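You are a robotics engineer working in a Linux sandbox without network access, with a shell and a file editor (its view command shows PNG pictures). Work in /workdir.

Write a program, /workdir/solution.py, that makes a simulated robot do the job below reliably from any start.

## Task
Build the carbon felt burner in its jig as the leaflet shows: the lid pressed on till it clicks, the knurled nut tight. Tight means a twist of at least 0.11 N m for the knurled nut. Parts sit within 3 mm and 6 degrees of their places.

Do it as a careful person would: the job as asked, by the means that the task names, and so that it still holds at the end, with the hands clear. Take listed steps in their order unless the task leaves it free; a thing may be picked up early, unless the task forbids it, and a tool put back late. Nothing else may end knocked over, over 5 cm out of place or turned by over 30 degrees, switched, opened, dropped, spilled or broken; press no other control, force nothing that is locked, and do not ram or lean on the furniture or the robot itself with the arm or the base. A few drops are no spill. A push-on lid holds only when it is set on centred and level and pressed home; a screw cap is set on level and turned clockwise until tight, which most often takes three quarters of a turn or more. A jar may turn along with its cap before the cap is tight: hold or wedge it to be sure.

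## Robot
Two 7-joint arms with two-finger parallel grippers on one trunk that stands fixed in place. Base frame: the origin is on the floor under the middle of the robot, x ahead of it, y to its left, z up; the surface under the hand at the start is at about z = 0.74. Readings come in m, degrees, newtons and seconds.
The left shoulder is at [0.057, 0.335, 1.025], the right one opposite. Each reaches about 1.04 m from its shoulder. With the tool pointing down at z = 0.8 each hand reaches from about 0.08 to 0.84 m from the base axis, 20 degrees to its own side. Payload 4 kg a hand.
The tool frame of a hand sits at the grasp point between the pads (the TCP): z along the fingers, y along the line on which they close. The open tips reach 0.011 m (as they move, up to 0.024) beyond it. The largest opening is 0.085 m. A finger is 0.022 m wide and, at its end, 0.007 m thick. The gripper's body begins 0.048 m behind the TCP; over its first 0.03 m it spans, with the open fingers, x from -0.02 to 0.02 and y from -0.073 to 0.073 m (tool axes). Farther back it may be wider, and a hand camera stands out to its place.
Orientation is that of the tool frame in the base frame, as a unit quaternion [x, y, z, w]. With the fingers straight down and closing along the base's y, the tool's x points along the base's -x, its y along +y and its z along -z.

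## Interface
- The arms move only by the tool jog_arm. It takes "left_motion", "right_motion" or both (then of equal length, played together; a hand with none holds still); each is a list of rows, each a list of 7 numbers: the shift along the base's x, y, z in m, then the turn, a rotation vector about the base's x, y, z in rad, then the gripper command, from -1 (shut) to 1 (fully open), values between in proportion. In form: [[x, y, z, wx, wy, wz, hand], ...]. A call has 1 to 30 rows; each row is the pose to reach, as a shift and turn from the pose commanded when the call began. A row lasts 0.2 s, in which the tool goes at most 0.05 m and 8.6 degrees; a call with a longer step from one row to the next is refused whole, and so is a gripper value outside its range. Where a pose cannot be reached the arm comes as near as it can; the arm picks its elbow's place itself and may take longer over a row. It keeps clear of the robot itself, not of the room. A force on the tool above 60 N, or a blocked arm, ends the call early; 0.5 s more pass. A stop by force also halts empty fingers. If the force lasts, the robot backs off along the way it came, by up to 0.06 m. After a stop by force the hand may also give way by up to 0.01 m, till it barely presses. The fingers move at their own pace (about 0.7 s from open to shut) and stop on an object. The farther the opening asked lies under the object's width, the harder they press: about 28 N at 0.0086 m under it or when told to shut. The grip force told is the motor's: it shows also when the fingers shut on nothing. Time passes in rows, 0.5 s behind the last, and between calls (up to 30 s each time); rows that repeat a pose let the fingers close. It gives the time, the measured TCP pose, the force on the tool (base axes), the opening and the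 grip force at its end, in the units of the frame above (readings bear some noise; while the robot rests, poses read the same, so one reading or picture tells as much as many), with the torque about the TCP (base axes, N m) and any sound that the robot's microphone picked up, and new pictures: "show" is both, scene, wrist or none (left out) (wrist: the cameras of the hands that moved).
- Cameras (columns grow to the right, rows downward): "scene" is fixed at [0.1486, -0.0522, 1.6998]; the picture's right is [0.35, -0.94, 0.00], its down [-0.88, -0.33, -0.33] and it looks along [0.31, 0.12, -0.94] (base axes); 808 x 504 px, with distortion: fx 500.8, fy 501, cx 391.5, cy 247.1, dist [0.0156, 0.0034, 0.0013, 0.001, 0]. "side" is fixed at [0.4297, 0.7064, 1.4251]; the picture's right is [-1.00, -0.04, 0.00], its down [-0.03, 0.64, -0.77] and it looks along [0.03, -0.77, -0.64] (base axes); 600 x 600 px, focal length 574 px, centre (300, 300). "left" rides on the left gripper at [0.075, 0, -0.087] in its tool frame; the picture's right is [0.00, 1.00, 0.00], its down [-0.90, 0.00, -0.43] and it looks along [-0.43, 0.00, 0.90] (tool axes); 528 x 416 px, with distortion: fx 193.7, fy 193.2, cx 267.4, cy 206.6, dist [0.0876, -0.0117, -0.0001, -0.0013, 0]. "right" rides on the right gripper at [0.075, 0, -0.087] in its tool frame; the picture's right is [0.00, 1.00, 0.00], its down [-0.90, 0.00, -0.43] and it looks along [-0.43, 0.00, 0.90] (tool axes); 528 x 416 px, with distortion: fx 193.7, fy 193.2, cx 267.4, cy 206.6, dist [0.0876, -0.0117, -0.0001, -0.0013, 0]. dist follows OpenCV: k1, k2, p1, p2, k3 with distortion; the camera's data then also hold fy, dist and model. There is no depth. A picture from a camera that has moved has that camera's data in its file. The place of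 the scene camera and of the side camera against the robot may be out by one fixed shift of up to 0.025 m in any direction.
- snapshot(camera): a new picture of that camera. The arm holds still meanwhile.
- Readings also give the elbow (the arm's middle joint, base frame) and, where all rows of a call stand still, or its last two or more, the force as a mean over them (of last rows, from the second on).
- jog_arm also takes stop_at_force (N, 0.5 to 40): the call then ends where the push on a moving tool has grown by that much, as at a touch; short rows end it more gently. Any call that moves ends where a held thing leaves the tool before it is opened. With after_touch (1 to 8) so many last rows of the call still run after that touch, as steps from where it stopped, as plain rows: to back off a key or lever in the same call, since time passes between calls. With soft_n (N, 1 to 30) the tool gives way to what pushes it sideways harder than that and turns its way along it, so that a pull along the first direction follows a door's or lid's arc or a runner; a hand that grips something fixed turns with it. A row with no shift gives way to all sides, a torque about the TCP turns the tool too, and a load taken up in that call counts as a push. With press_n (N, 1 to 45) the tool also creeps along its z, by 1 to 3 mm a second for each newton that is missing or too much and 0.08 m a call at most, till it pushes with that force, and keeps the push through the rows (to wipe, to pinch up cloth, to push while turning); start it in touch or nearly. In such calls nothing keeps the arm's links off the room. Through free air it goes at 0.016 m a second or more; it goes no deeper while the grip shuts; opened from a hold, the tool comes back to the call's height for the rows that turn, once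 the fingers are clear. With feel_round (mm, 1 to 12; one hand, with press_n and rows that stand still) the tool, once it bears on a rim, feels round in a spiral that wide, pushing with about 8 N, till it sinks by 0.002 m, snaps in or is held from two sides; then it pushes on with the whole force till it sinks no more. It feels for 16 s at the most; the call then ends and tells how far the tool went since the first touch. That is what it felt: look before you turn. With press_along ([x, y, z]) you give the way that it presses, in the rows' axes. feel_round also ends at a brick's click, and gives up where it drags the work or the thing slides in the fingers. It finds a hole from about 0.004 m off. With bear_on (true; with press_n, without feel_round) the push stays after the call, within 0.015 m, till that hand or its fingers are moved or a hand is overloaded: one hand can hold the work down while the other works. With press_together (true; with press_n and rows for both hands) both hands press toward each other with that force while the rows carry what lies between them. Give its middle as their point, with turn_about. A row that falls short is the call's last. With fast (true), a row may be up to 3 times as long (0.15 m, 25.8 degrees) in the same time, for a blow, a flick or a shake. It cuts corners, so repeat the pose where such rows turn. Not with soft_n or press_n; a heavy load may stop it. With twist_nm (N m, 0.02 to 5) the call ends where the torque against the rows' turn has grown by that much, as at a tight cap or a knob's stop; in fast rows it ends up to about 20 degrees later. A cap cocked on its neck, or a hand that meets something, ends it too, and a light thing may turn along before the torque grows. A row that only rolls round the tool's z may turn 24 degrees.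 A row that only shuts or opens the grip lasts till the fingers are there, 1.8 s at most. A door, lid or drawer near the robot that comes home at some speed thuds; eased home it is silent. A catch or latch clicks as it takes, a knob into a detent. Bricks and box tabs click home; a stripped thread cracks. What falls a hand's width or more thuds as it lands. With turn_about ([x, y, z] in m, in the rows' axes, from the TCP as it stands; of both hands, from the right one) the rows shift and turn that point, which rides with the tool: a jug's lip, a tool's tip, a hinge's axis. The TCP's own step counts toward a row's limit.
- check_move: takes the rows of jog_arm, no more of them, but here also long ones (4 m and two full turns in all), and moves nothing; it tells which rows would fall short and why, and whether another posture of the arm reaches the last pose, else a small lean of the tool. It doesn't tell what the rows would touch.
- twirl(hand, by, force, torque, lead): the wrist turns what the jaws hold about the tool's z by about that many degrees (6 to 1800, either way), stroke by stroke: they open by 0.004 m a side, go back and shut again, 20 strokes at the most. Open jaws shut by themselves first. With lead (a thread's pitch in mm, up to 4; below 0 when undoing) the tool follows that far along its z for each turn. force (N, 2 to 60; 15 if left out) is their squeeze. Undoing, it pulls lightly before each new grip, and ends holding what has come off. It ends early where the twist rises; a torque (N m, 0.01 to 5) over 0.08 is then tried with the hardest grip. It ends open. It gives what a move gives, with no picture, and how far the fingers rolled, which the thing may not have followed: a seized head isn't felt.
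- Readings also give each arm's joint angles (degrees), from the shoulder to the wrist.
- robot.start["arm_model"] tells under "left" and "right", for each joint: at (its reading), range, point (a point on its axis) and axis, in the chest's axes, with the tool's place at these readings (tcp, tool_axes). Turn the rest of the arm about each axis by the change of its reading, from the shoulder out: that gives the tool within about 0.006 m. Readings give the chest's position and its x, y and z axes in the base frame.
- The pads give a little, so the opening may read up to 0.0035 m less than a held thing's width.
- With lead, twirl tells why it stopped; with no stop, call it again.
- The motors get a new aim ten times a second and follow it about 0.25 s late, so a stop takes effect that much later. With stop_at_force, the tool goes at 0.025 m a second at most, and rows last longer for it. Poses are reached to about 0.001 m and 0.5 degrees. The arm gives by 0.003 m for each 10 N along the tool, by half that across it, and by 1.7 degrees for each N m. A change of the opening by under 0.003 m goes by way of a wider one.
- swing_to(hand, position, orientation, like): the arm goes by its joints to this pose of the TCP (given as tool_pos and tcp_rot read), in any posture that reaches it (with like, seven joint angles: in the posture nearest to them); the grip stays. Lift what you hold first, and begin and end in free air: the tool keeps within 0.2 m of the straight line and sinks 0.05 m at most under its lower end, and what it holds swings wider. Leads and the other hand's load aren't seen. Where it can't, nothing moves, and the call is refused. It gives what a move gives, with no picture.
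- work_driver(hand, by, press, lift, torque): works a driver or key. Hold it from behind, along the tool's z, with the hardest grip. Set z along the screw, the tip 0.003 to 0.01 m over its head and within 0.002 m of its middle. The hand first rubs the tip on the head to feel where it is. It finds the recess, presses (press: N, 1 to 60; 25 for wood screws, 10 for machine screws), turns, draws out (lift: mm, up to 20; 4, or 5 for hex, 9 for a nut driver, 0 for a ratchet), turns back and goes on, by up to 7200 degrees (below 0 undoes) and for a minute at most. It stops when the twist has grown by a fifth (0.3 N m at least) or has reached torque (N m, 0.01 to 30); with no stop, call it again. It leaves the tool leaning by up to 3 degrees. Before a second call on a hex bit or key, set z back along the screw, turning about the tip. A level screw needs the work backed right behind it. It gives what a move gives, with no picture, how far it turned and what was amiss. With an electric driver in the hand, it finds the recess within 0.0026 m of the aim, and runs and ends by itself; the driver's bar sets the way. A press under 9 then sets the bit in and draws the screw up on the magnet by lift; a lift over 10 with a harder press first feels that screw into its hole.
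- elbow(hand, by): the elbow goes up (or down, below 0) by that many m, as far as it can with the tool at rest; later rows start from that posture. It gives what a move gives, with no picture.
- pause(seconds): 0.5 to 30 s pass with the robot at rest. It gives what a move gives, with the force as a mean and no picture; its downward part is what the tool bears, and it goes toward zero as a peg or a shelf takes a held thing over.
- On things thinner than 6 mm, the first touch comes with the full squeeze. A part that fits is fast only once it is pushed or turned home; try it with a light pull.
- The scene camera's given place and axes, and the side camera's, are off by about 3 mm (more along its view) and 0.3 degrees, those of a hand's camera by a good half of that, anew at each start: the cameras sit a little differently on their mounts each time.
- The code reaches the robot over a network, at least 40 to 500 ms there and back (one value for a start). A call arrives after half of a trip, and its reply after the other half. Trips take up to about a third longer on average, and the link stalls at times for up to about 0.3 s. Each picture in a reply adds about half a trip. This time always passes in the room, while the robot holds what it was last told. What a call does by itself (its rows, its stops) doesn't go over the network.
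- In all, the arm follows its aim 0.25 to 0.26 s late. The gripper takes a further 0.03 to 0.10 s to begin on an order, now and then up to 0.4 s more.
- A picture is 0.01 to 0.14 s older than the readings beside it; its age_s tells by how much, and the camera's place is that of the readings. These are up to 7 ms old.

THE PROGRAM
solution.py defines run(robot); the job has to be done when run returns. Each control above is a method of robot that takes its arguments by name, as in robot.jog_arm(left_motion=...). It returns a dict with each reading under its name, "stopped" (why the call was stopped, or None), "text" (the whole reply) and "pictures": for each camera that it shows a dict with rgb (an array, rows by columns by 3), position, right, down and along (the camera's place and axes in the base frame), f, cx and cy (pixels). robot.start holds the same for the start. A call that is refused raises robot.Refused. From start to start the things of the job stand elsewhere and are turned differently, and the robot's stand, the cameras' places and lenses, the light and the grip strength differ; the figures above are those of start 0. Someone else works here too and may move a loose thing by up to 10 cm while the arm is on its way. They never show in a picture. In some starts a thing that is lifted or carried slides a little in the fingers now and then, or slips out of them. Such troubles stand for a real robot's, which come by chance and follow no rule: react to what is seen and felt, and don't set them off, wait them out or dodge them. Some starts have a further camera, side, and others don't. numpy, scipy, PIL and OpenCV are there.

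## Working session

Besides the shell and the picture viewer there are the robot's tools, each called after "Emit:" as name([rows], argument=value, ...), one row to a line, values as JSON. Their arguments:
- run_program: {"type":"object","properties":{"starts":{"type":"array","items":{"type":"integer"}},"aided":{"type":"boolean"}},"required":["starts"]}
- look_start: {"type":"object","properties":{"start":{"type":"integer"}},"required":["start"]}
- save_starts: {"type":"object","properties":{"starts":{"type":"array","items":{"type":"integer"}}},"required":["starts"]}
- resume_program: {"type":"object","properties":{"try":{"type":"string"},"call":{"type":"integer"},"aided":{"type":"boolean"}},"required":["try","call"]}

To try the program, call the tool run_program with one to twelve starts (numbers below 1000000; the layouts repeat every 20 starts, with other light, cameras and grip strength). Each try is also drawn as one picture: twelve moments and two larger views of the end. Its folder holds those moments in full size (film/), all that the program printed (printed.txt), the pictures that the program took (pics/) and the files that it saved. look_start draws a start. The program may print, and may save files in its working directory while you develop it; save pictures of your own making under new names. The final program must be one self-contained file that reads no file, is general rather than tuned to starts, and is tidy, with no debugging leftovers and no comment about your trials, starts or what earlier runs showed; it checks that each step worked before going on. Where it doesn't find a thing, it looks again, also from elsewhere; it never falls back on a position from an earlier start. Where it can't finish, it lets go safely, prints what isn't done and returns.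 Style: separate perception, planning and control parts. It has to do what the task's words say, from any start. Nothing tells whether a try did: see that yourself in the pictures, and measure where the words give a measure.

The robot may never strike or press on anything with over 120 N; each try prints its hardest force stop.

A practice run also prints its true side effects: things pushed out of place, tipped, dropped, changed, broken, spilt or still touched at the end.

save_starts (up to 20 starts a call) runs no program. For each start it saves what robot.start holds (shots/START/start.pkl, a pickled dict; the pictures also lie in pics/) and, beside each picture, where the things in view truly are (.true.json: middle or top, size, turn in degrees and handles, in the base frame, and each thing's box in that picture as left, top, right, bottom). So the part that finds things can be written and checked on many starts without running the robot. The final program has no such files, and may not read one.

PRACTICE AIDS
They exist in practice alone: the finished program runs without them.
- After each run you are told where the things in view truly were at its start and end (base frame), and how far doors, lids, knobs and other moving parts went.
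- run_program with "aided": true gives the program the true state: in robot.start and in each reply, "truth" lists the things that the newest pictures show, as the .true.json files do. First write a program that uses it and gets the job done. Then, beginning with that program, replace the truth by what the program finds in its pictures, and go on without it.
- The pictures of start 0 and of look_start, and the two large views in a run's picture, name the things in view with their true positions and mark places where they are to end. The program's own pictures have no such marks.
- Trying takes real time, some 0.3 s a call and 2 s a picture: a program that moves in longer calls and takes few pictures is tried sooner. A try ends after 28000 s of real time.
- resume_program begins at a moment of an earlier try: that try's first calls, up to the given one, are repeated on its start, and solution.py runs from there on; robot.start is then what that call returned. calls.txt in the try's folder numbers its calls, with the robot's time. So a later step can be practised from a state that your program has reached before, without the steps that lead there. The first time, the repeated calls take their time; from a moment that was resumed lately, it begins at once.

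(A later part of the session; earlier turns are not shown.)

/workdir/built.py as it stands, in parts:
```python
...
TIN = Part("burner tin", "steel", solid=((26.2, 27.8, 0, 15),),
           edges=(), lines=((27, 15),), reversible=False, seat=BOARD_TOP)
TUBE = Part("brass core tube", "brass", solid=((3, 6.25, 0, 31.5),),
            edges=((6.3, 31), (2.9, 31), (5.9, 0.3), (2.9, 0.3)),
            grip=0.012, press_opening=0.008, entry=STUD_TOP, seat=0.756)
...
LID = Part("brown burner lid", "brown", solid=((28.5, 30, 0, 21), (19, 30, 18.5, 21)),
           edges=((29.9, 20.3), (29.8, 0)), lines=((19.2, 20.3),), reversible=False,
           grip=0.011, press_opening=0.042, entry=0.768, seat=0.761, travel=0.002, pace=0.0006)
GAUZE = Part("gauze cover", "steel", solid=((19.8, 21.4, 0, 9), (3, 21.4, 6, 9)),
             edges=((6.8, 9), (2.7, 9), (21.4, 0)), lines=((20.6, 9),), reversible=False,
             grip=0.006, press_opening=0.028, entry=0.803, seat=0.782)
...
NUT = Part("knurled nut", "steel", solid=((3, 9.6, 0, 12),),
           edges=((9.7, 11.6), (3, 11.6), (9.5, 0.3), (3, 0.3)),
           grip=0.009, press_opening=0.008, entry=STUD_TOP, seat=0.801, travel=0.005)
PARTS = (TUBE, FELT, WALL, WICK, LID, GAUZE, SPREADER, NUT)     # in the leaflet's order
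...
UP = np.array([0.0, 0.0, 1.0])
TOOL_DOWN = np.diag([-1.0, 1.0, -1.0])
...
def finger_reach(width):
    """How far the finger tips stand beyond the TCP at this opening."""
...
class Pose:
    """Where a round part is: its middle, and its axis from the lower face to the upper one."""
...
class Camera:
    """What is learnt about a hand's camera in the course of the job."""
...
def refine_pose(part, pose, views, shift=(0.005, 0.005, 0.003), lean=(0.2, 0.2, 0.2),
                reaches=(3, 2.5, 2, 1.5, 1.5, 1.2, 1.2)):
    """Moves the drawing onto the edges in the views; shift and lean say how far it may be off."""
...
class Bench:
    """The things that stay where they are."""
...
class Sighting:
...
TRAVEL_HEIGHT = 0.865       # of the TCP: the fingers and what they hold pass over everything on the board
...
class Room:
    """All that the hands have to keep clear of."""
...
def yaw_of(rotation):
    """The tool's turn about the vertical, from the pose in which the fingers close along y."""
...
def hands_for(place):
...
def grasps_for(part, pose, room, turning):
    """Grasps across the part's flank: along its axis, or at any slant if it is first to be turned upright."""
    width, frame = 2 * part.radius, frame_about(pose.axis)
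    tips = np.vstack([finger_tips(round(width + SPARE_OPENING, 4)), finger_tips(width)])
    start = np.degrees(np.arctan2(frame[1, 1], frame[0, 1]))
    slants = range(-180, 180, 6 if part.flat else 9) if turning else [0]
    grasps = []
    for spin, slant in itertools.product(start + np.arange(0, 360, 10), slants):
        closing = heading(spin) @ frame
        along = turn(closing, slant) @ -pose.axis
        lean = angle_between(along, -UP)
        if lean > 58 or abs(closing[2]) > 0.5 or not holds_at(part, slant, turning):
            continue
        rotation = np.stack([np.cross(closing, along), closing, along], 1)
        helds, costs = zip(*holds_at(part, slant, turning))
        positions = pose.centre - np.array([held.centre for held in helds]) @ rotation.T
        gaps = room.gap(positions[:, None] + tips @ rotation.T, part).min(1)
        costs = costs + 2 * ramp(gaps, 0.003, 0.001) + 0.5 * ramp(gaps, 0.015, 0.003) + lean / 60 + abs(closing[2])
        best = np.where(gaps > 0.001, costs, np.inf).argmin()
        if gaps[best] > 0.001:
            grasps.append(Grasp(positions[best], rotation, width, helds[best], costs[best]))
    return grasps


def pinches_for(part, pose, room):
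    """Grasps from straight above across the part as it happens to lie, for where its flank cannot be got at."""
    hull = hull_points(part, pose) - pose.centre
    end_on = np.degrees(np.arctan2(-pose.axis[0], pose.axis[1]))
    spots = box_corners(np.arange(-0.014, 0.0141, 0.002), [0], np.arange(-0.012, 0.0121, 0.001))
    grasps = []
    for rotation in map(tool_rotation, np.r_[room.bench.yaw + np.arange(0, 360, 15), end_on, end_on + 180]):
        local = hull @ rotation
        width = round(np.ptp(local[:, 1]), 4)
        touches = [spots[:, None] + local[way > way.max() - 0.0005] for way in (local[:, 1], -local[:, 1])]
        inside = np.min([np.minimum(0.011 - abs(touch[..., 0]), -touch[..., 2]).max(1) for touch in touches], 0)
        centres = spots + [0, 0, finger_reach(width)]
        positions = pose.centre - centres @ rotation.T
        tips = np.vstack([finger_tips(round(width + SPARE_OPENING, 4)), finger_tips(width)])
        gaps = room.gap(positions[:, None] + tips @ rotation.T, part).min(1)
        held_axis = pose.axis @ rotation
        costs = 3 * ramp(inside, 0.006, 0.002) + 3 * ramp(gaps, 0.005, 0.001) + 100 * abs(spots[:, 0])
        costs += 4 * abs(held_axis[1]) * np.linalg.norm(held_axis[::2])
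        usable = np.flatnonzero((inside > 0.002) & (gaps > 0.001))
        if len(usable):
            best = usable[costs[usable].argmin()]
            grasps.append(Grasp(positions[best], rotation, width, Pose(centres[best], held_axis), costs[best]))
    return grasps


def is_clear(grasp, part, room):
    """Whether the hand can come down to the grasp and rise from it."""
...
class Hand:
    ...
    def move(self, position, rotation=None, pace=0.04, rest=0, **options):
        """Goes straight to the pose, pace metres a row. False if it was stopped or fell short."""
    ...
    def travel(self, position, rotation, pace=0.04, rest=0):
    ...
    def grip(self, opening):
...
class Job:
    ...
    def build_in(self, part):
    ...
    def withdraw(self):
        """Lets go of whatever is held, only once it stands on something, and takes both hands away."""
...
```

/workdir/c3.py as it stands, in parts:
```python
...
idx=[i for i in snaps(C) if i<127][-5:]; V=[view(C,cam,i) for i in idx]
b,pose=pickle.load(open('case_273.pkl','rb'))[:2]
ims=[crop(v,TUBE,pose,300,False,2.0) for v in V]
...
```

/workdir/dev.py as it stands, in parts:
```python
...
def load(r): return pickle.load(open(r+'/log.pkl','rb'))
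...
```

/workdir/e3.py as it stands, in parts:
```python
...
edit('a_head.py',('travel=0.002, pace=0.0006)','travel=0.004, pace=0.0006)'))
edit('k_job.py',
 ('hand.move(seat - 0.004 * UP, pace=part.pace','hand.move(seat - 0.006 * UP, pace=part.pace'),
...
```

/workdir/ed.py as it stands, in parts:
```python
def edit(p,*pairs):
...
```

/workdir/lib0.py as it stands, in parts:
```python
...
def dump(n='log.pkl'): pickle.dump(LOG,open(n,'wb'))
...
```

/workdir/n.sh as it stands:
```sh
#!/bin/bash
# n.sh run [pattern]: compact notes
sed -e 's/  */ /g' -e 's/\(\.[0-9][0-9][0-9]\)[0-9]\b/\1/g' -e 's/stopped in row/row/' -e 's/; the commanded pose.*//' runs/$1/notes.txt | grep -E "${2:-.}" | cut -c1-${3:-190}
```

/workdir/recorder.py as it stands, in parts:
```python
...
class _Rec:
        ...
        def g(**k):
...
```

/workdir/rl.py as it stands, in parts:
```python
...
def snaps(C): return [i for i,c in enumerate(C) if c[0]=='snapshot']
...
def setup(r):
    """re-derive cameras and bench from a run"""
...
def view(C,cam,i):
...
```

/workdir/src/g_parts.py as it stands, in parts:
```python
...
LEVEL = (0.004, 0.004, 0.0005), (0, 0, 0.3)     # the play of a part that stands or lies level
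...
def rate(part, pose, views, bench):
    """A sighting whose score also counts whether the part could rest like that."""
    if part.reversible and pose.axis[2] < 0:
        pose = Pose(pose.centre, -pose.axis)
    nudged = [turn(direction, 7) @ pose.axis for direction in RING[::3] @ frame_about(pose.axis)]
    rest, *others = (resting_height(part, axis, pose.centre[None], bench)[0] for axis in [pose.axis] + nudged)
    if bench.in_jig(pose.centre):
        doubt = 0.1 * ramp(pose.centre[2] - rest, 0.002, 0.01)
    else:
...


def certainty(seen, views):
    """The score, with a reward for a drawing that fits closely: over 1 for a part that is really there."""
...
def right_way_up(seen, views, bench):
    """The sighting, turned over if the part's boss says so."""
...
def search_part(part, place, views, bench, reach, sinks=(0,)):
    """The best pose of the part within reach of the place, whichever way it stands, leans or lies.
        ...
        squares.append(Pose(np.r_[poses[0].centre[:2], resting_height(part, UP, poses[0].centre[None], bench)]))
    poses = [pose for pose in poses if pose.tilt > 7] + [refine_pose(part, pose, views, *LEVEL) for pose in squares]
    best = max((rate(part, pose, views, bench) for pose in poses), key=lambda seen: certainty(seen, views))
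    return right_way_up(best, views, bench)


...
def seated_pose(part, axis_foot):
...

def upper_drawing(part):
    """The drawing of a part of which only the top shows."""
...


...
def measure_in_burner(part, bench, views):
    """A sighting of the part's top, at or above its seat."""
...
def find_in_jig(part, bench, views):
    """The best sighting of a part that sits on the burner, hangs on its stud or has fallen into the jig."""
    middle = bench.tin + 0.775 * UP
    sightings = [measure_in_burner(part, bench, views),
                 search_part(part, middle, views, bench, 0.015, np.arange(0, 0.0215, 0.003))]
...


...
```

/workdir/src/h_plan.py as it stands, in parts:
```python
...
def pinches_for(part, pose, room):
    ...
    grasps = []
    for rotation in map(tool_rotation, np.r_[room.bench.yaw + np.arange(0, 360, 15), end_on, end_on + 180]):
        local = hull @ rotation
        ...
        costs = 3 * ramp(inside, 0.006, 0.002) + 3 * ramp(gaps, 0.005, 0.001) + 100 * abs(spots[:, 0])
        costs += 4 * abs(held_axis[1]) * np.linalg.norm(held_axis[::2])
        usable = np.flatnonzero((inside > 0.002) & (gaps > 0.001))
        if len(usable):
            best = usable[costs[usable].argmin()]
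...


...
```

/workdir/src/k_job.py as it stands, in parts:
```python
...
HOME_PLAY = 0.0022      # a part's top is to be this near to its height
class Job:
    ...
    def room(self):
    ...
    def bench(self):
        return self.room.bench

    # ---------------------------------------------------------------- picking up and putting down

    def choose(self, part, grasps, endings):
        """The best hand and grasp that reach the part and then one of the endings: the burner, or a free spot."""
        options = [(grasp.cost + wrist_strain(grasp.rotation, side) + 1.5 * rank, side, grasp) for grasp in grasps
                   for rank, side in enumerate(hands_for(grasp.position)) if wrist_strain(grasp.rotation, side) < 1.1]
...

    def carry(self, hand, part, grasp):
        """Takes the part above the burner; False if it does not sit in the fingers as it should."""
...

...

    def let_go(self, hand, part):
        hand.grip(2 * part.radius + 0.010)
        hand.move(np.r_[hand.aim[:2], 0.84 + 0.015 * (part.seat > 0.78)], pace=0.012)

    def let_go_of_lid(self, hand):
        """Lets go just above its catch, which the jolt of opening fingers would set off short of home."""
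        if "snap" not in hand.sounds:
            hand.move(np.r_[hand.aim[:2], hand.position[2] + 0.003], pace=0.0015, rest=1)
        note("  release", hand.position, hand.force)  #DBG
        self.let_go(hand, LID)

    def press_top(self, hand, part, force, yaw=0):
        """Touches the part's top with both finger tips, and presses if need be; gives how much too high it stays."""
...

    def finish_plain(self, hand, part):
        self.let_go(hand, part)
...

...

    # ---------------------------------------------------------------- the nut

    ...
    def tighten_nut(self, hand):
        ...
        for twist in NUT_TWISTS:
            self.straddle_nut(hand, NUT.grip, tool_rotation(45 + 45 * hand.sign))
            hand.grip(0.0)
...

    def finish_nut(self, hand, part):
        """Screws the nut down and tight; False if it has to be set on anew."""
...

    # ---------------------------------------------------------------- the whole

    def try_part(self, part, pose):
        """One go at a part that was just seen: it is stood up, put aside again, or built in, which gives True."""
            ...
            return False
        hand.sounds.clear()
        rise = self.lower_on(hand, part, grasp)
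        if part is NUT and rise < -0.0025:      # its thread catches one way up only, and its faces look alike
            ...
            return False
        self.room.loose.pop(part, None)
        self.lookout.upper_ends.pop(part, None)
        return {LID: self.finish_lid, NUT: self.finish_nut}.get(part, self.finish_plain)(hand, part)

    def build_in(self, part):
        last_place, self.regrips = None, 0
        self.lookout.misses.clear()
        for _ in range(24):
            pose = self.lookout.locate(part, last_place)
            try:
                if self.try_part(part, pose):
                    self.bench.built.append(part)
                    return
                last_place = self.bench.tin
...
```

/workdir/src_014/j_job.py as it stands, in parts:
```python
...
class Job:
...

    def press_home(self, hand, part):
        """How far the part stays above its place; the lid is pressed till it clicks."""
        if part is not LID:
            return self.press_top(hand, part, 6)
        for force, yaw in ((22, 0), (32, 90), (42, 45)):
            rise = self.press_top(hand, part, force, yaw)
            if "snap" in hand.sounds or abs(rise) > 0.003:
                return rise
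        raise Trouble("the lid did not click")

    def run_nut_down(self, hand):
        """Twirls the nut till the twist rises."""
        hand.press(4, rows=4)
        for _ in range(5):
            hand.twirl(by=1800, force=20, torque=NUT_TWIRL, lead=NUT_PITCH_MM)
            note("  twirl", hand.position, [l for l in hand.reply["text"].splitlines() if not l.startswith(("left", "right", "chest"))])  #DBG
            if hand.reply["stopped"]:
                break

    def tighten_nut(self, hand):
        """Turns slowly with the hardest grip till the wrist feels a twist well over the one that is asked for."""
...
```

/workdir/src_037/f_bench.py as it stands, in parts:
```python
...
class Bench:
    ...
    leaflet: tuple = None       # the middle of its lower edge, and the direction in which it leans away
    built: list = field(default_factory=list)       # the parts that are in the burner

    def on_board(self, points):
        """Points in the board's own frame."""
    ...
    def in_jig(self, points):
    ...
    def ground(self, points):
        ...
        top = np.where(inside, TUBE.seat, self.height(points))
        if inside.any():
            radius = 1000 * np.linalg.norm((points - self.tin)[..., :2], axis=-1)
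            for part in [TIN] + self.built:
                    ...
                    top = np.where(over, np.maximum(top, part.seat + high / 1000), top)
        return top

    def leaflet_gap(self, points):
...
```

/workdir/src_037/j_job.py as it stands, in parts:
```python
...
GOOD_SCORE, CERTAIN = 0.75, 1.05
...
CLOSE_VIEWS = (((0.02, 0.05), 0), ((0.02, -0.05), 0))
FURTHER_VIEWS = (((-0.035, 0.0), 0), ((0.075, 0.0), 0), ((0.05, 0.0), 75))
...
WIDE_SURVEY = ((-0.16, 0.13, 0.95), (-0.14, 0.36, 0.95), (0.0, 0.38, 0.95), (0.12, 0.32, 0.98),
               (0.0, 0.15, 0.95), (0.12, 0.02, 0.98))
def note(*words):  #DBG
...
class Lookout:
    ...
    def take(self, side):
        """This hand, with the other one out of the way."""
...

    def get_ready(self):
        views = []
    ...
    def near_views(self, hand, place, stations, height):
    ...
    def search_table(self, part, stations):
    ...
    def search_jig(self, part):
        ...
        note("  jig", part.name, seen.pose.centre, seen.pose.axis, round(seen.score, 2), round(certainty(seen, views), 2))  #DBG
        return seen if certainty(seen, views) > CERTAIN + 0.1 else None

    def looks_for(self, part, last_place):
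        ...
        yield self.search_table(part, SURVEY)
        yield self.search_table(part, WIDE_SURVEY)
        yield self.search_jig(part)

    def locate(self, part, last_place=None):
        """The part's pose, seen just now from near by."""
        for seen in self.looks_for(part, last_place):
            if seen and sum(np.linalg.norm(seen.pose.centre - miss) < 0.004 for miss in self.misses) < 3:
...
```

View /workdir/c3.png

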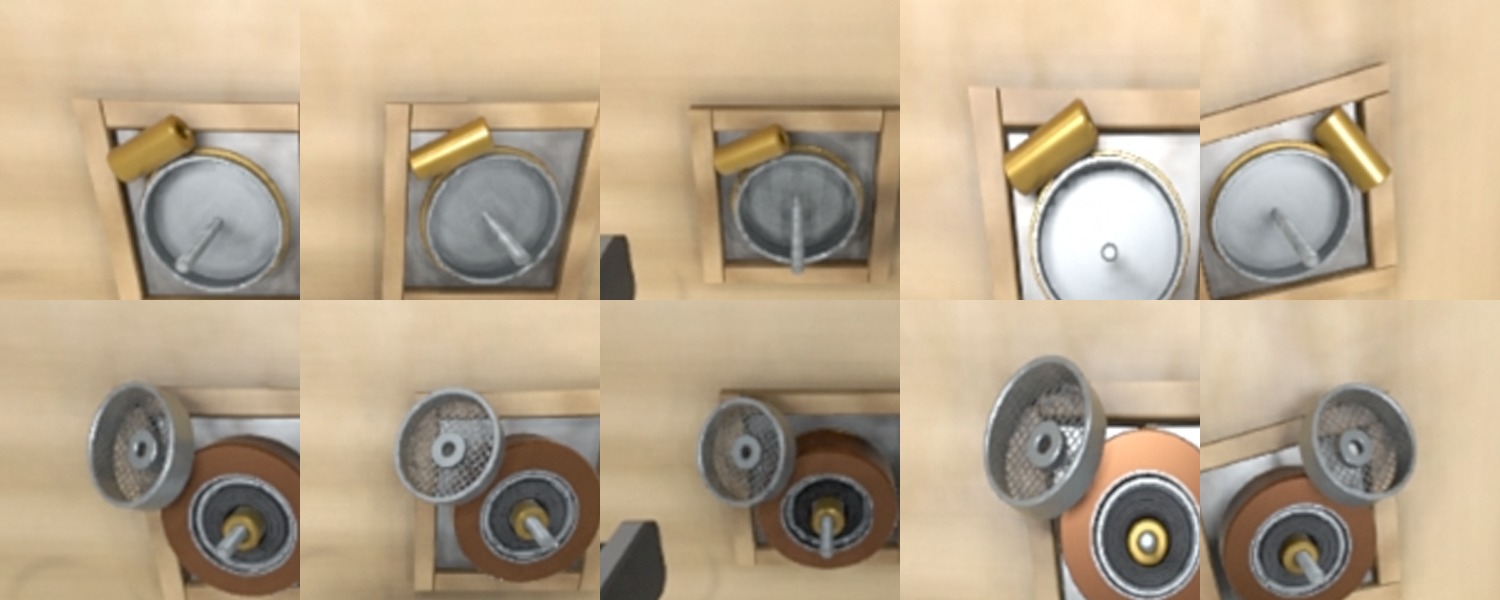

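```bash
cd /workdir; cp -r src src_039; cat > e1.py <<'E'
from ed import edit
edit('f_bench.py',
 ("""    built: list = field(default_factory=list)       # the parts that are in the burner
""","""    built: list = field(default_factory=list)       # the parts that are in the burner
    props: tuple = ()           # loose parts, with their poses, that a dropped one is taken to rest on
"""),
 (("        if inside.any():\n","        return top\n"),
"""        burner = [(part, seated_pose(part, self.tin)) for part in [TIN] + self.built] if inside.any() else []
        for part, pose in (*burner, *self.props):
            radius = 1000 * np.linalg.norm((points - pose.centre)[..., :2], axis=-1)
            for inner, outer, _, high in part.solid:
                over = (radius > inner - 1) & (radius < outer + 1)
                top = np.where(over, np.maximum(top, pose.centre[2] - part.height / 2 + high / 1000), top)
"""))
edit('g_parts.py',
 ("    if bench.in_jig(pose.centre):\n        doubt","    if bench.in_jig(pose.centre) or bench.props:\n        doubt"),
 ("""    poses = [pose for pose in poses if pose.tilt > 7] + [refine_pose(part, pose, views, *LEVEL) for pose in squares]
""","""    elif not part.reversible:
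        poses.append(refine_pose(part, Pose(poses[0].centre, -poses[0].axis), views))
    poses = [pose for pose in poses if pose.tilt > 7] + [refine_pose(part, pose, views, *LEVEL) for pose in squares]
"""),
 ("""def upper_drawing(part):""","""def is_seated(part, pose, bench):
    \"\"\"Whether the part stands upright in the burner, at or just above its seat.\"\"\"
    return pose.tilt < 4 and np.linalg.norm(pose.centre - seated_pose(part, bench.tin).centre) < 0.003 + part.travel


def upper_drawing(part):"""),
 ("    sightings = [measure_in_burner(part, bench, views),","    sightings = [right_way_up(measure_in_burner(part, bench, views), views, bench),"),
)
edit('j_job.py',
 ("        return seen if certainty(seen, views) > CERTAIN + 0.1 else None\n",
"""        return seen if certainty(seen, views) > CERTAIN else None

    def search_on(self, part, other):
        \"\"\"Looks for the part on and in another loose one.\"\"\"
        place, bench = other.pose.centre, replace(self.bench, props=((other.part, other.pose),))
        views = self.near_views(self.take(hands_for(place)[0]), place, CLOSE_VIEWS + FURTHER_VIEWS, 0.86)
        seen = search_part(part, place, views, bench, other.part.radius, np.arange(0, 0.0215, 0.005))
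        note("  on", other.part.name, seen.pose.centre, seen.pose.axis, round(seen.score, 2), round(certainty(seen, views), 2))  #DBG
        return seen if seen and certainty(seen, views) > CERTAIN else None
"""),
 ("""        yield self.search_table(part, WIDE_SURVEY)
        yield self.search_jig(part)
""","""        yield self.search_table(part, WIDE_SURVEY)
        yield self.search_jig(part)
        origin = self.bench.tin if last_place is None else last_place
        for other in sorted(self.room.loose.values(), key=lambda seen: np.linalg.norm(seen.pose.centre - origin)):
            yield self.search_on(part, other)
"""),
 ("""    def get_ready(self):""","""    def forget(self, part):
        self.room.loose.pop(part, None)
        self.upper_ends.pop(part, None)

    def get_ready(self):"""),
)
edit('k_job.py',
 ("""        return self.room.bench

""","""        return self.room.bench

    @property
    def clicked(self):
        return any("snap" in hand.sounds for hand in self.hands.values())

"""),
 ("""        if "snap" not in hand.sounds:""","""        if not self.clicked:"""),
 (("    def finish_plain(self","    # ---------------------------------------------------------------- the nut"),
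"""    def press_home(self, hand, part):
        \"\"\"True if the part that was let go is at its height, or, for the lid, once it has clicked.\"\"\"
        if part is not LID:
            return abs(self.press_top(hand, part, 6)) < HOME_PLAY
        for force, yaw in ((22, 0), (32, 90), (42, 45)):
            rise = self.press_top(hand, part, force, yaw)
            if self.clicked or rise < -0.003 or rise > 0.005:
                break
        return self.clicked

    def lies_home(self, part, pose):
        \"\"\"Whether a part that has slipped onto its seat by itself can stay there.\"\"\"
        if part is NUT or not is_seated(part, pose, self.bench):
            return False
        hand = self.lookout.take(hands_for(self.bench.tin)[0])
        hand.travel(self.bench.tin + TRAVEL_HEIGHT * UP, TOOL_DOWN)
        note("  SEATED?")  #DBG
        return self.press_home(hand, part)

"""),
 ("""        hand.sounds.clear()
        rise = self.lower_on""","""        rise = self.lower_on"""),
 ("""        self.room.loose.pop(part, None)
        self.lookout.upper_ends.pop(part, None)
        return {LID: self.finish_lid, NUT: self.finish_nut}.get(part, self.finish_plain)(hand, part)
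""","""        self.lookout.forget(part)
        if part is NUT:
            return self.screw_home(hand)
        self.let_go(hand, part)
        return self.press_home(hand, part)
"""),
 ("""        self.lookout.misses.clear()
""","""        self.lookout.misses.clear()
        for hand in self.hands.values():
            hand.sounds.clear()
"""),
 ("""                if self.try_part(part, pose):
                    self.bench.built.append(part)
""","""                if self.lies_home(part, pose) or self.try_part(part, pose):
                    self.lookout.forget(part)
                    self.bench.built.append(part)
"""),
 ("""                self.room.loose.pop(part, None)
                self.lookout.upper_ends.pop(part, None)
        raise""","""                self.lookout.forget(part)
        raise"""),
 (("    def let_go(self, hand, part):","    def press_top("),
"""    def let_go(self, hand, part):
        \"\"\"The lid is let go just above its catch, which the jolt of opening fingers would set off short of home.\"\"\"
        if part is LID and not self.clicked:
            hand.move(np.r_[hand.aim[:2], hand.position[2] + 0.003], pace=0.0015, rest=1)
            note("  release", hand.position, hand.force)  #DBG
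        hand.grip(2 * part.radius + 0.010)
        hand.move(np.r_[hand.aim[:2], 0.84 + 0.015 * (part.seat > 0.78)], pace=0.012)

"""),
)
s=open('src/k_job.py').read()
i=s.index('    def finish_nut('); j=s.index('    # ---------------------------------------------------------------- the whole')
b=s[i:j].replace('finish_nut(self, hand, part)','screw_home(self, hand)').replace('hand, part','hand, NUT')
open('src/k_job.py','w').write(s[:i]+b+s[j:])
E
python3 e1.py; diff src_039/k_job.py src/k_job.py; cat > c4.py <<'E'
from rl import *
r='runs/039_start260'; C,cam,bench=setup(r); bench.props=()
idx=[i for i in snaps(C) if i<403][-5:]; V=[view(C,cam,i) for i in idx]
bench.built=list(PARTS[:5]); t=time.time()
s=find_in_jig(GAUZE,bench,V); print(s.pose.centre*1e3,s.pose.tilt,s.score,certainty(s,V),time.time()-t)
p=refine_pose(GAUZE,Pose(s.pose.centre,-s.pose.axis),V); q=rate(GAUZE,p,V,bench); print(p.centre*1e3,p.tilt,q.score,certainty(q,V))
E
python3 c4.py
```

```text
22a23,26
>     @property
>     def clicked(self):
>         return any("snap" in hand.sounds for hand in self.hands.values())
> 
137a142,145
>         """The lid is let go just above its catch, which the jolt of opening fingers would set off short of home."""
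>         if part is LID and not self.clicked:
>             hand.move(np.r_[hand.aim[:2], hand.position[2] + 0.003], pace=0.0015, rest=1)
>             note("  release", hand.position, hand.force)  #DBG
141,147d148
<     def let_go_of_lid(self, hand):
<         """Lets go just above its catch, which the jolt of opening fingers would set off short of home."""
<         if "snap" not in hand.sounds:
<             hand.move(np.r_[hand.aim[:2], hand.position[2] + 0.003], pace=0.0015, rest=1)
<         note("  release", hand.position, hand.force)  #DBG
<         self.let_go(hand, LID)
< 
165,171c166,169
<     def finish_plain(self, hand, part):
<         self.let_go(hand, part)
<         return abs(self.press_top(hand, part, 6)) < HOME_PLAY
< 
<     def finish_lid(self, hand, part):
<         """Presses the lid till it clicks; False if it is not on."""
<         self.let_go_of_lid(hand)
---
>     def press_home(self, hand, part):
>         """True if the part that was let go is at its height, or, for the lid, once it has clicked."""
>         if part is not LID:
>             return abs(self.press_top(hand, part, 6)) < HOME_PLAY
174,176c172
<             if "snap" in hand.sounds:
<                 return True
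<             if rise < -0.003 or rise > 0.005:
---
>             if self.clicked or rise < -0.003 or rise > 0.005:
178c174,183
<         return False
---
>         return self.clicked
> 
>     def lies_home(self, part, pose):
>         """Whether a part that has slipped onto its seat by itself can stay there."""
>         if part is NUT or not is_seated(part, pose, self.bench):
>             return False
>         hand = self.lookout.take(hands_for(self.bench.tin)[0])
>         hand.travel(self.bench.tin + TRAVEL_HEIGHT * UP, TOOL_DOWN)
>         note("  SEATED?")  #DBG
>         return self.press_home(hand, part)
220c225
<     def finish_nut(self, hand, part):
---
>     def screw_home(self, hand):
225c230
<             self.let_go(hand, part)
---
>             self.let_go(hand, NUT)
228c233
<             rise = self.press_top(hand, part, 6)
---
>             rise = self.press_top(hand, NUT, 6)
232c237
<                 self.let_go(hand, part)
---
>                 self.let_go(hand, NUT)
238c243
<         self.let_go(hand, part)
---
>         self.let_go(hand, NUT)
256d260
<         hand.sounds.clear()
265,267c269,273
<         self.room.loose.pop(part, None)
<         self.lookout.upper_ends.pop(part, None)
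<         return {LID: self.finish_lid, NUT: self.finish_nut}.get(part, self.finish_plain)(hand, part)
---
>         self.lookout.forget(part)
>         if part is NUT:
>             return self.screw_home(hand)
>         self.let_go(hand, part)
>         return self.press_home(hand, part)
271a278,279
>         for hand in self.hands.values():
>             hand.sounds.clear()
275c283,284
<                 if self.try_part(part, pose):
---
>                 if self.lies_home(part, pose) or self.try_part(part, pose):
>                     self.lookout.forget(part)
282,283c291
<                 self.room.loose.pop(part, None)
<                 self.lookout.upper_ends.pop(part, None)
---
>                 self.lookout.forget(part)
[449.12 -31.72 777.27] 137.8276650007139 0.9437500620382263 1.2153110620084897 38.711095094680786
[448.88 -32.52 776.09] 38.75972785048512 0.8054662136694549 1.1267161428905959
```

```bash
cd /workdir; cat > c5.py <<'E'
from rl import *
import inspect, built
bench,pose=pickle.load(open('case_273.pkl','rb'))[:2]; room=Room(bench)
src=inspect.getsource(pinches_for)
for ins,gap in ((0.002,0.001),(0.0005,0.001),(-0.0015,0.001),(0.0005,0.0003)):
    s=src.replace('inside > 0.002','inside > %g'%ins).replace('gaps > 0.001','gaps > %g'%gap).replace('end_on, end_on + 180','end_on+np.arange(0,360,90)')
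    d=dict(vars(built)); exec(s,d)
    G=d['pinches_for'](TUBE,pose,room); ok=[g for g in G if is_clear(g,TUBE,room)]
    print(ins,gap,len(G),len(ok),[(int(yaw_of(g.rotation)),float(g.width),round(float(g.cost),1),g.held.centre*1e3,g.held.axis,round(float(finger_reach(g.width))*1e3,1)) for g in sorted(G,key=lambda g:g.cost)[:3]])
E
python3 c5.py; ./n.sh 039_start265 | sed -n '8,40p'
```

```text
0.002 0.001 0 0 []
0.0005 0.001 2 0 [(117, 0.0124, 6.1, array([ 6.  ,  0.  , 29.64]), array([-0.97,  0.  , -0.23]), 24.6), (-62, 0.0124, 6.1, array([-6.  ,  0.  , 29.64]), array([ 0.97, -0.  , -0.23]), 24.6)]
-0.0015 0.001 6 4 [(117, 0.0124, 4.4, array([ 4.  ,  0.  , 31.64]), array([-0.97,  0.  , -0.23]), 24.6), (-62, 0.0124, 4.4, array([-4.  ,  0.  , 31.64]), array([ 0.97, -0.  , -0.23]), 24.6), (-134, 0.0339, 6.7, array([ 6.  ,  0.  , 26.48]), array([ 0.29, -0.93, -0.23]), 23.5)]
0.0005 0.0003 6 0 [(117, 0.0124, 6.1, array([ 6.  ,  0.  , 29.64]), array([-0.97,  0.  , -0.23]), 24.6), (-62, 0.0124, 6.1, array([-6.  ,  0.  , 29.64]), array([ 0.97, -0.  , -0.23]), 24.6), (-134, 0.0339, 7.8, array([ 4.  ,  0.  , 24.48]), array([ 0.29, -0.93, -0.23]), 23.5)]
 54 survey gauze cover [ 0.379 -0.251 0.744] 0 1.11
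 54 survey knurled nut [0.322 0.059 0.757] 0 1.14
 54 survey brown burner lid [0.608 0.121 0.749] 180 0.91
 54 survey drilled inner wall [0.570 0.268 0.757] 23 0.91
 64 close brass core tube [0.361 0.066 0.767] [-0. 0. 1.] 1.37
 66 grasp left yaw 0 tilt 0 cost 0.05 held [0. 0. 0.028] [ 0. 0. -1.] 
 72 closed 0.012 [ 0.3 -0.8 0. ] 24.5
 78 INJECT brass core tube [-0.084 0.012 0.865] [([0.391, 0.062, 0.792], 0)]
 78 DROPPED [0.390 0.062 0.865]
 84 search brass flame spreader [0.282 0.209 0.744] 0 1.39
 84 search white wick ring [0.451 0.310 0.750] 0 1.24
 84 search brown burner lid [0.594 0.119 0.762] 0 1.02
 84 search gauze cover [ 0.379 -0.250 0.744] 0 1.04
 84 search knurled nut [0.322 0.059 0.757] 0 1.03
 84 search carbon felt coil [0.401 0.056 0.764 ] 0 0.96
 84 search drilled inner wall [0.57 0.267 0.758] 23 0.9
103 jig brass core tube [0.483 0.059 0.758] [0.474 0.756 0.449] 0.36 0.62
123 search white wick ring [0.451 0.310 0.750] 0 1.37
123 search brown burner lid [0.608 0.121 0.749] 0 1.33
123 search gauze cover [ 0.379 -0.251 0.743] 0 1.2
123 search brass flame spreader [0.282 0.21 0.743] 0 1.17
123 search knurled nut [0.322 0.059 0.757] 0 1.08
123 search carbon felt coil [0.401 0.056 0.763] 0 1.01
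123 search drilled inner wall [0.570 0.268 0.758] 23 0.91
151 search white wick ring [0.452 0.310 0.750] 0 1.43
151 search brown burner lid [0.608 0.120 0.749] 0 1.38
151 search brass flame spreader [0.282 0.210 0.744] 0 1.36
151 search gauze cover [ 0.379 -0.251 0.744 ] 0 1.17
151 search knurled nut [0.322 0.059 0.757] 0 1.11
151 search drilled inner wall [0.570 0.267 0.757] 23 0.96
151 search carbon felt coil [0.401 0.055 0.763] 0 0.95
171 jig brass core tube [0.479 0.060 0.758] [0.400 0.830 0.387] 0.36 0.61
Stopped: the brass core tube was not found anywhere that the fingers can get it. Not built in: brass core tube, carbon felt coil, drilled inner wall, white wick ring, brown burner lid, gauze
```

```bash
cd /workdir; python3 - <<'E'
from ed import edit
edit('h_plan.py',
 ("""        costs += 4 * abs(held_axis[1]) * np.linalg.norm(held_axis[::2])
        usable = np.flatnonzero((inside > 0.002) & (gaps > 0.001))
""","""        costs += 4 * abs(held_axis[1]) * np.linalg.norm(held_axis[::2]) + 5 * (inside < 0.002)
        usable = np.flatnonzero((inside > -0.0015) & (gaps > 0.001))
"""))
E
python3 c2.py | cut -c1-400; python3 mk.py; grep -n '' runs/039_start265/calls.txt | sed -n '76,82p' | cut -c1-200; grep -n '' runs/039_start268/calls.txt | sed -n '76,84p' | cut -c1-160;  ./n.sh 039_start273 'DROP|INJ';  ./n.sh 039_start260 'DROP|INJ'; ./n.sh 039_start268 'DROP|INJ'; cat x_lid.py | head -40
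```

```text
273 [-0.03 -0.02  0.76] [-0.45  0.86  0.23] []
flank 0 0 []
pinch 4 4 [(-134, np.float64(0.0339), np.float64(11.7), array([ 6.  ,  0.  , 26.48]), array([ 0.29, -0.93, -0.23]), np.float64(7.5)), (45, np.float64(0.0339), np.float64(11.7), array([-6.  ,  0.  , 26.48]), array([-0.29,  0.93, -0.23]), np.float64(7.5)), (15, np.float64(0.0338), np.float64(11.9), array([-8.  ,  0.  , 26.49]), array([ 0.21,  0.95, -0.23]), np.float64(7.8)), (-164, np.float64(0.0338
260 [-0.03 -0.03  0.77] [-0.29 -0.32  0.9 ] ['brass core tube', 'carbon felt coil', 'drilled inner wall', 'white wick ring', 'brown burner lid']
flank 276 203 [(43, 0.0428, np.float64(2.2), array([-5.  ,  0.  , 17.13]), array([ 0.31,  0.  , -0.95]), np.float64(1.0)), (-136, 0.0428, np.float64(2.2), array([ 5.  ,  0.  , 17.13]), array([-0.31,  0.  , -0.95]), np.float64(1.0)), (43, 0.0428, np.float64(2.3), array([-4.  ,  0.  , 17.88]), array([ 0.21,  0.  , -0.98]), np.float64(0.6)), (-136, 0.0428, np.float64(2.3), array([ 4.  ,  0.  , 17.88]
pinch 12 12 [(45, np.float64(0.0429), np.float64(0.3), array([-2.  ,  0.  , 19.36]), array([ 0.43, -0.02, -0.9 ]), np.float64(1.0)), (-134, np.float64(0.0429), np.float64(0.3), array([ 2.  ,  0.  , 19.36]), array([-0.43,  0.02, -0.9 ]), np.float64(1.0)), (-119, np.float64(0.0432), np.float64(1.1), array([ 2.  ,  0.  , 18.32]), array([-0.42, -0.09, -0.9 ]), np.float64(1.2)), (60, np.float64(0.0432)
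76:76 151.4 s jog_arm
77:77 152.8 s jog_arm
78:78 153.0 s snapshot
79:79 154.9 s jog_arm
80:80 155.1 s snapshot
81:81 157.0 s jog_arm
82:82 157.2 s snapshot
76:76 163.0 s jog_arm
77:77 164.3 s jog_arm
78:78 164.7 s snapshot
79:79 166.7 s jog_arm
80:80 167.0 s snapshot
81:81 169.1 s jog_arm
82:82 169.4 s snapshot
83:83 171.4 s jog_arm
84:84 171.8 s snapshot
 78 INJECT brass core tube [-0.042 0.003 0.865] [([0.382, 0.004, 0.776], 0)]
 78 DROPPED [0.382 0.003 0.865]
102 DROPPED [0.381 0.005 0.867]
117 INJECT carbon felt coil [-0.032 0.041 0.864] [([0.442, 0.041, 0.772], 0)]
117 DROPPED [0.442 0.041 0.864]
375 INJECT gauze cover [-0.003 -0.003 0.864] [([0.449, -0.033, 0.776], 142)]
375 DROPPED [ 0.472 -0.002 0.864]
 78 INJECT brass core tube [-0.000 0.001 0.864] [([0.425, 0.05, 0.772], 0)]
 78 DROPPED [0.424 0.051 0.864]

def _run(robot):
    job = Job(robot); hand = min(job.hands.values(), key=lambda h: h.position[2])
    def lid():
        t = [t for t in hand.reply.get('truth') or [] if t['name'] == LID.name]
        return (t[0]['centre'], t[0]['foot_top_z'], t[0]['yaw'], t[0]['tilt']) if t else None
    def say(*w): note(*w, 'z', round(hand.position[2] * 1e3, 1), 'F', hand.force, 'Tz', hand.torque[2], hand.reply.get('heard'), (hand.reply['stopped'] or '')[-50:-25], lid())
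    tin = np.r_[lid()[0][:2], 0]; job.lookout.room = Room(Bench(tin, 0, tin)); hand.opening = hand.width
    hand.move(np.r_[hand.aim[:2], 0.84], pace=0.012); say('start')
    def press(force):
        top = tin + (LID.seat + LID.height + finger_reach(LID.press_opening)) * UP
        hand.move(np.r_[tin[:2], 0.84], TOOL_DOWN, pace=0.012); hand.opening = LID.press_opening; hand.move(hand.aim, rest=4)
        hand.move(top + 0.004 * UP, pace=0.003, stop_at_force=3); hand.move(top - 0.005 * UP, pace=0.001, stop_at_force=3); say('touch', round((hand.position - top)[2] * 1e3, 1))
        for f in force:
            hand.press(f, rows=8); say('press', f, round((hand.position - top)[2] * 1e3, 1))
        hand.move(np.r_[hand.aim[:2], 0.84], pace=0.012); say('off')
    def pull(forces, twist=False):
        hand.move(np.r_[tin[:2], 0.84], TOOL_DOWN, pace=0.012); hand.opening = 0.072; hand.move(hand.aim, rest=4)
        at = tin + (LID.seat + LID.height - LID.grip + finger_reach(0.06)) * UP
        hand.move(at, pace=0.004, rest=1, stop_at_force=4); hand.grip(0.051); hand.jog(hand.still(2)); say('gripped', hand.width)
        if twist: hand.twist(12, 0.25); say('twist', yaw_of(hand.rotation))
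        for mm in forces:
            hand.move(at + mm / 1e3 * UP, pace=0.001, rest=2); say('pull', mm)
            if hand.force[2] > -1.5 and mm > 1.5: break
        hand.move(at, pace=0.001, stop_at_force=3); say('back')
        hand.grip(0.072); say('open'); hand.move(np.r_[tin[:2], 0.84], pace=0.012); say('up')
    def falls(heights):
        at = tin + (0.762 + LID.height - LID.grip + finger_reach(0.06)) * UP
        hand.move(np.r_[tin[:2], 0.84], TOOL_DOWN, pace=0.012); hand.opening = 0.070; hand.move(hand.aim, rest=4)
        for mm in heights:
            hand.move(at, pace=0.004, rest=1); hand.grip(0.051); hand.jog(hand.still(2))
            if mm > 0: hand.move(at + mm / 1e3 * UP, pace=0.0015, rest=1)
            else: hand.move(at + 0.003 * UP, pace=0.0015); hand.move(at + mm / 1e3 * UP, pace=0.0015, stop_at_force=4)
            say('held', mm); hand.grip(0.070); say('  open', mm)
            if 'snap' in hand.sounds: break
        hand.move(np.r_[tin[:2], 0.84], pace=0.012); say('up')
    def lift():
        hand.move(np.r_[tin[:2], 0.84], TOOL_DOWN, pace=0.012); hand.opening = 0.072; hand.move(hand.aim, rest=4)
        at = tin + (LID.seat + LID.height - LID.grip + finger_reach(0.06)) * UP
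        hand.move(at, pace=0.004, rest=1, stop_at_force=4); hand.grip(0.051); hand.jog(hand.still(2))
```

```bash
cd /workdir; python3 - <<'E'
from ed import edit
edit('h_plan.py',
 ("np.r_[room.bench.yaw + np.arange(0, 360, 15), end_on, end_on + 180]):","np.r_[room.bench.yaw + np.arange(0, 360, 15), end_on + np.arange(0, 360, 90)]):"))
E
python3 c2.py | cut -c1-300 | head -3
cat > mkcase.py <<'E'
"""mkcase.py RUN:call:built ... -> cases.pkl for x_case.py"""
from rl import *
out={}
for a in sys.argv[1:]:
    r,n,b=a.split(':'); n=int(n); b=int(b); C,cam,bench=setup('runs/'+r); T={}
    for c in C[:n]:
        for t in c[2].get('truth') or []: T[t['name']]=t
    k=n-1
    while 'time' not in C[k][2]: k-=1
    first={}
    for c in C[:n]:
        for t in c[2].get('truth') or []: first.setdefault(t['name'],t)
    out[r]=dict(time=C[k][2]['time'],b=b,bench=dict(vars(bench)),cam={s:dict(vars(cam[s])) for s in cam},loose={p.name:(first if p is PARTS[b] else T)[p.name]['centre'] for p in PARTS[b:]})
    print(r,C[n-1][0],out[r]['time'],out[r]['loose'])
pickle.dump(out,open('/workdir/cases.pkl','wb'))
E
cat > x_case.py <<'E'

def _run(robot):
    cases = _pk.load(open('/workdir/cases.pkl', 'rb'))
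    name = min(cases, key=lambda r: abs(cases[r]['time'] - robot.start['time'])); c = cases[name]; note('CASE', name, robot.start['time'], c['time'])
    job = Job(robot); job.lookout.room = Room(Bench(**c['bench'])); job.bench.built = list(PARTS[:c['b']])
    for s, h in job.hands.items(): h.camera = Camera(**c['cam'][s])
    for p in PARTS[c['b']:]: job.room.loose[p] = Sighting(p, Pose(np.array(c['loose'][p.name], float)), 1.2)
    try:
        job.build_in(PARTS[c['b']]); note('BUILT')
    except Trouble as t: note('TROUBLE', t)
    finally: job.withdraw()
E
python3 mkcase.py 039_start265:77:0 039_start268:77:0 039_start273:102:0 039_start260:374:5; python3 mk.py x_case.py; for r in 265:77 268:77 273:102 260:374; do sed -n "${r#*:}p" runs/039_start${r%:*}/calls.txt; done
```

```text
273 [-0.03 -0.02  0.76] [-0.45  0.86  0.23] []
flank 0 0 []
pinch 6 4 [(-134, np.float64(0.0339), np.float64(11.7), array([ 6.  ,  0.  , 26.48]), array([ 0.29, -0.93, -0.23]), np.float64(7.5)), (45, np.float64(0.0339), np.float64(11.7), array([-6.  ,  0.  , 26.48]), array([-0.29,  0.93, -0.23]), np.float64(7.5)), (15, np.float64(0.0338), np.float64(11.9), ar
039_start265 jog_arm 152.8 {'brass core tube': [0.361, 0.066, 0.768], 'carbon felt coil': [0.401, 0.056, 0.764], 'drilled inner wall': [0.571, 0.268, 0.758], 'white wick ring': [0.452, 0.311, 0.751], 'brown burner lid': [0.608, 0.121, 0.75], 'gauze cover': [0.379, -0.251, 0.744], 'brass flame spreader': [0.282, 0.211, 0.745], 'knurled nut': [0.322, 0.06, 0.758]}
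039_start268 jog_arm 164.3 {'brass core tube': [0.345, 0.272, 0.756], 'carbon felt coil': [0.503, -0.017, 0.764], 'drilled inner wall': [0.331, 0.226, 0.764], 'white wick ring': [0.421, -0.059, 0.763], 'brown burner lid': [0.52, -0.1, 0.762], 'gauze cover': [0.39, -0.23, 0.744], 'brass flame spreader': [0.353, -0.158, 0.757], 'knurled nut': [0.562, 0.069, 0.746]}
039_start273 jog_arm 204.5 {'brass core tube': [0.253, 0.019, 0.756], 'carbon felt coil': [0.267, -0.111, 0.764], 'drilled inner wall': [0.538, 0.108, 0.759], 'white wick ring': [0.393, 0.235, 0.751], 'brown burner lid': [0.292, -0.255, 0.75], 'gauze cover': [0.471, -0.246, 0.744], 'brass flame spreader': [0.287, 0.126, 0.757], 'knurled nut': [0.227, 0.07, 0.746]}
039_start260 jog_arm 618.6 {'gauze cover': [0.347, -0.107, 0.756], 'brass flame spreader': [0.586, 0.044, 0.749], 'knurled nut': [0.585, -0.126, 0.75]}
77 152.8 s jog_arm
77 164.3 s jog_arm
102 204.5 s jog_arm
374 618.6 s jog_arm
```

Emit:
resume_program(try="039_start265", call=77, aided=true)

```text
start 265: the program ran to its end; ended at 323 s after 106 calls; force stops 0; side effects: none; picture: runs/040_start265/film.png
truly, at the start (base frame, m): brass core tube middle [0.361, 0.066, 0.768], turned -89.0 degrees; carbon felt coil middle [0.401, 0.056, 0.764], turned 66.0 degrees; drilled inner wall middle [0.571, 0.268, 0.758], turned -154.0 degrees; white wick ring middle [0.452, 0.311, 0.751], turned 44.0 degrees; gauze cover middle [0.379, -0.251, 0.744], turned -137.0 degrees; brass flame spreader middle [0.282, 0.211, 0.745], turned -44.0 degrees; brown burner lid middle [0.608, 0.121, 0.75], turned 27.0 degrees; knurled nut middle [0.322, 0.06, 0.758], turned -156.0 degrees; burner tin middle [0.475, 0.05, 0.78],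 turned -90.0 degrees; felt burner project board middle [0.445, 0.05, 0.752], turned -90.0 degrees
truly, at the end (base frame, m): brass core tube middle [0.475, 0.049, 0.772], turned -98.0 degrees; carbon felt coil middle [0.38, 0.071, 0.768], turned 56.0 degrees; drilled inner wall middle [0.571, 0.268, 0.758], turned -154.0 degrees; white wick ring middle [0.452, 0.311, 0.751], turned 44.0 degrees; gauze cover middle [0.379, -0.251, 0.744], turned -137.0 degrees; brass flame spreader middle [0.282, 0.211, 0.745], turned -44.0 degrees; brown burner lid middle [0.608, 0.121, 0.75], turned 27.0 degrees; knurled nut middle [0.322, 0.06, 0.758], turned -156.0 degrees; red lead middle [0.584, 0.51, 0.743]
cpu 27 MB 171 103 BUILT
```

Emit:
resume_program(try="039_start268", call=77, aided=true)

```text
start 268: the program ran to its end; ended at 400 s after 92 calls; force stops 0; side effects: none; picture: runs/041_start268/film.png
truly, at the start (base frame, m): brass core tube middle [0.345, 0.272, 0.756], turned -107.0 degrees; carbon felt coil middle [0.503, -0.017, 0.764], turned 73.0 degrees; drilled inner wall middle [0.331, 0.226, 0.764], turned -49.0 degrees; white wick ring middle [0.421, -0.059, 0.763], turned -112.0 degrees; gauze cover middle [0.39, -0.23, 0.744], turned -8.0 degrees; brass flame spreader middle [0.353, -0.158, 0.757], turned -46.0 degrees; brown burner lid middle [0.52, -0.1, 0.762], turned 158.0 degrees; knurled nut middle [0.562, 0.069, 0.746], turned 28.0 degrees; burner tin middle [0.425, 0.05, 0.78], turned -90.0 degrees; felt burner leaflet middle [0.742, 0.083, 0.873], turned -81.0 degrees; felt burner project board middle [0.395, 0.05, 0.752], turned -90.0 degrees; red lead middle [0.534, 0.51, 0.743]; red plug middle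 [0.652, 0.48, 0.746], turned -90.0 degrees
truly, at the end (base frame, m): brass core tube middle [0.425, 0.049, 0.772], turned -97.0 degrees; carbon felt coil middle [0.503, -0.017, 0.764], turned 73.0 degrees; drilled inner wall middle [0.331, 0.226, 0.764], turned -49.0 degrees; white wick ring middle [0.421, -0.059, 0.763], turned -112.0 degrees; gauze cover middle [0.39, -0.23, 0.744], turned -8.0 degrees; brass flame spreader middle [0.353, -0.158, 0.757], turned -46.0 degrees; brown burner lid middle [0.52, -0.1, 0.762], turned 158.0 degrees; knurled nut middle [0.562, 0.069, 0.746], turned 28.0 degrees; red lead middle [0.534, 0.51, 0.743]; red plug middle [0.652, 0.48, 0.746], turned -90.0 degrees
cpu 81 MB 239  89 BUILT
```

Emit:
resume_program(try="039_start273", call=102, aided=true)

```text
start 273: the program ran to its end; ended at 362 s after 101 calls; force stops 0; side effects: none; picture: runs/042_start273/film.png
truly, at the start (base frame, m): brass core tube middle [0.253, 0.019, 0.756], turned 72.0 degrees; carbon felt coil middle [0.267, -0.111, 0.764], turned 99.0 degrees; drilled inner wall middle [0.538, 0.108, 0.759], turned 96.0 degrees; white wick ring middle [0.393, 0.235, 0.751], turned 30.0 degrees; gauze cover middle [0.471, -0.246, 0.744], turned -49.0 degrees; brass flame spreader middle [0.287, 0.126, 0.757], turned -57.0 degrees; brown burner lid middle [0.292, -0.255, 0.75], turned 123.0 degrees; knurled nut middle [0.227, 0.07, 0.746], turned -49.0 degrees; burner tin middle [0.425, 0.0, 0.78], turned -90.0 degrees; felt burner project board middle [0.395, 0.0, 0.752], turned -90.0 degrees; felt burner leaflet middle [0.754, -0.031, 0.873], turned -74.0 degrees; red plug middle [0.652, 0.43, 0.746], turned -90.0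 degrees; red lead middle [0.534, 0.46, 0.743]; cork sanding block middle [0.715, -0.57, 0.756], turned -67.0 degrees; tin of stove black middle [0.81, -0.475, 0.755], turned -71.0 degrees; red plug middle [0.652, 0.49, 0.746], turned -90.0 degrees
truly, at the end (base frame, m): brass core tube middle [0.426, 0.001, 0.772], turned 61.0 degrees; carbon felt coil middle [0.267, -0.111, 0.764], turned 99.0 degrees; drilled inner wall middle [0.538, 0.108, 0.759], turned 96.0 degrees; white wick ring middle [0.393, 0.235, 0.751], turned 30.0 degrees; gauze cover middle [0.471, -0.246, 0.744], turned -49.0 degrees; brass flame spreader middle [0.287, 0.126, 0.757], turned -57.0 degrees; brown burner lid middle [0.292, -0.255, 0.75], turned 123.0 degrees; knurled nut middle [0.227, 0.07, 0.746], turned -49.0 degrees; red lead middle [0.534, 0.46, 0.743]; red plug middle [0.652, 0.43, 0.746], turned -90.0 degrees; grey lead middle [0.534, 0.6, 0.742]; red plug middle [0.652, 0.49, 0.746], turned -90.0 degrees
cpu 20 MB 173  98 BUILT
```

Emit:
resume_program(try="039_start260", call=374, aided=true)

```text
start 260: the program ran to its end; ended at 1206 s after 254 calls; force stops 0; side effects: none; picture: runs/043_start260/film.png
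truly, at the start (base frame, m): brass core tube middle [0.488, 0.154, 0.768], turned 40.0 degrees; carbon felt coil middle [0.326, 0.175, 0.764], turned 50.0 degrees; drilled inner wall middle [0.44, 0.116, 0.764], turned 150.0 degrees; white wick ring middle [0.543, 0.227, 0.758], turned -2.0 degrees; gauze cover middle [0.347, -0.107, 0.756], turned -115.0 degrees; brass flame spreader middle [0.586, 0.044, 0.749], turned -20.0 degrees; brown burner lid middle [0.593, -0.023, 0.758], turned -10.0 degrees; knurled nut middle [0.585, -0.126, 0.75], turned 106.0 degrees; burner tin middle [0.475, 0.0, 0.78], turned -90.0 degrees; felt burner project board middle [0.445, 0.0, 0.752], turned -90.0 degrees; red lead middle [0.584, 0.46, 0.743]; red plug middle [0.702, 0.43, 0.746], turned -90.0 degrees; felt burner leaflet middle [0.793, 0.076, 0.873], turned -106.0 degrees; red plug middle [0.702, 0.49, 0.746], turned -90.0 degrees
truly, at the end (base frame, m): brass core tube middle [0.475, 0.0, 0.772], turned -179.0 degrees; carbon felt coil middle [0.475, 0.0, 0.768], turned 91.0 degrees; drilled inner wall middle [0.475, 0.0, 0.768], turned 178.0 degrees; white wick ring middle [0.475, 0.0, 0.767], turned -70.0 degrees; gauze cover middle [0.475, -0.001, 0.788], turned -124.0 degrees; brass flame spreader middle [0.587, 0.043, 0.749], turned -20.0 degrees; brown burner lid middle [0.475, -0.001, 0.773], turned -17.0 degrees; knurled nut middle [0.586, -0.126, 0.75], turned 110.0 degrees; red lead middle [0.584, 0.46, 0.743]
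cpu 10 MB 118 251 BUILT
```

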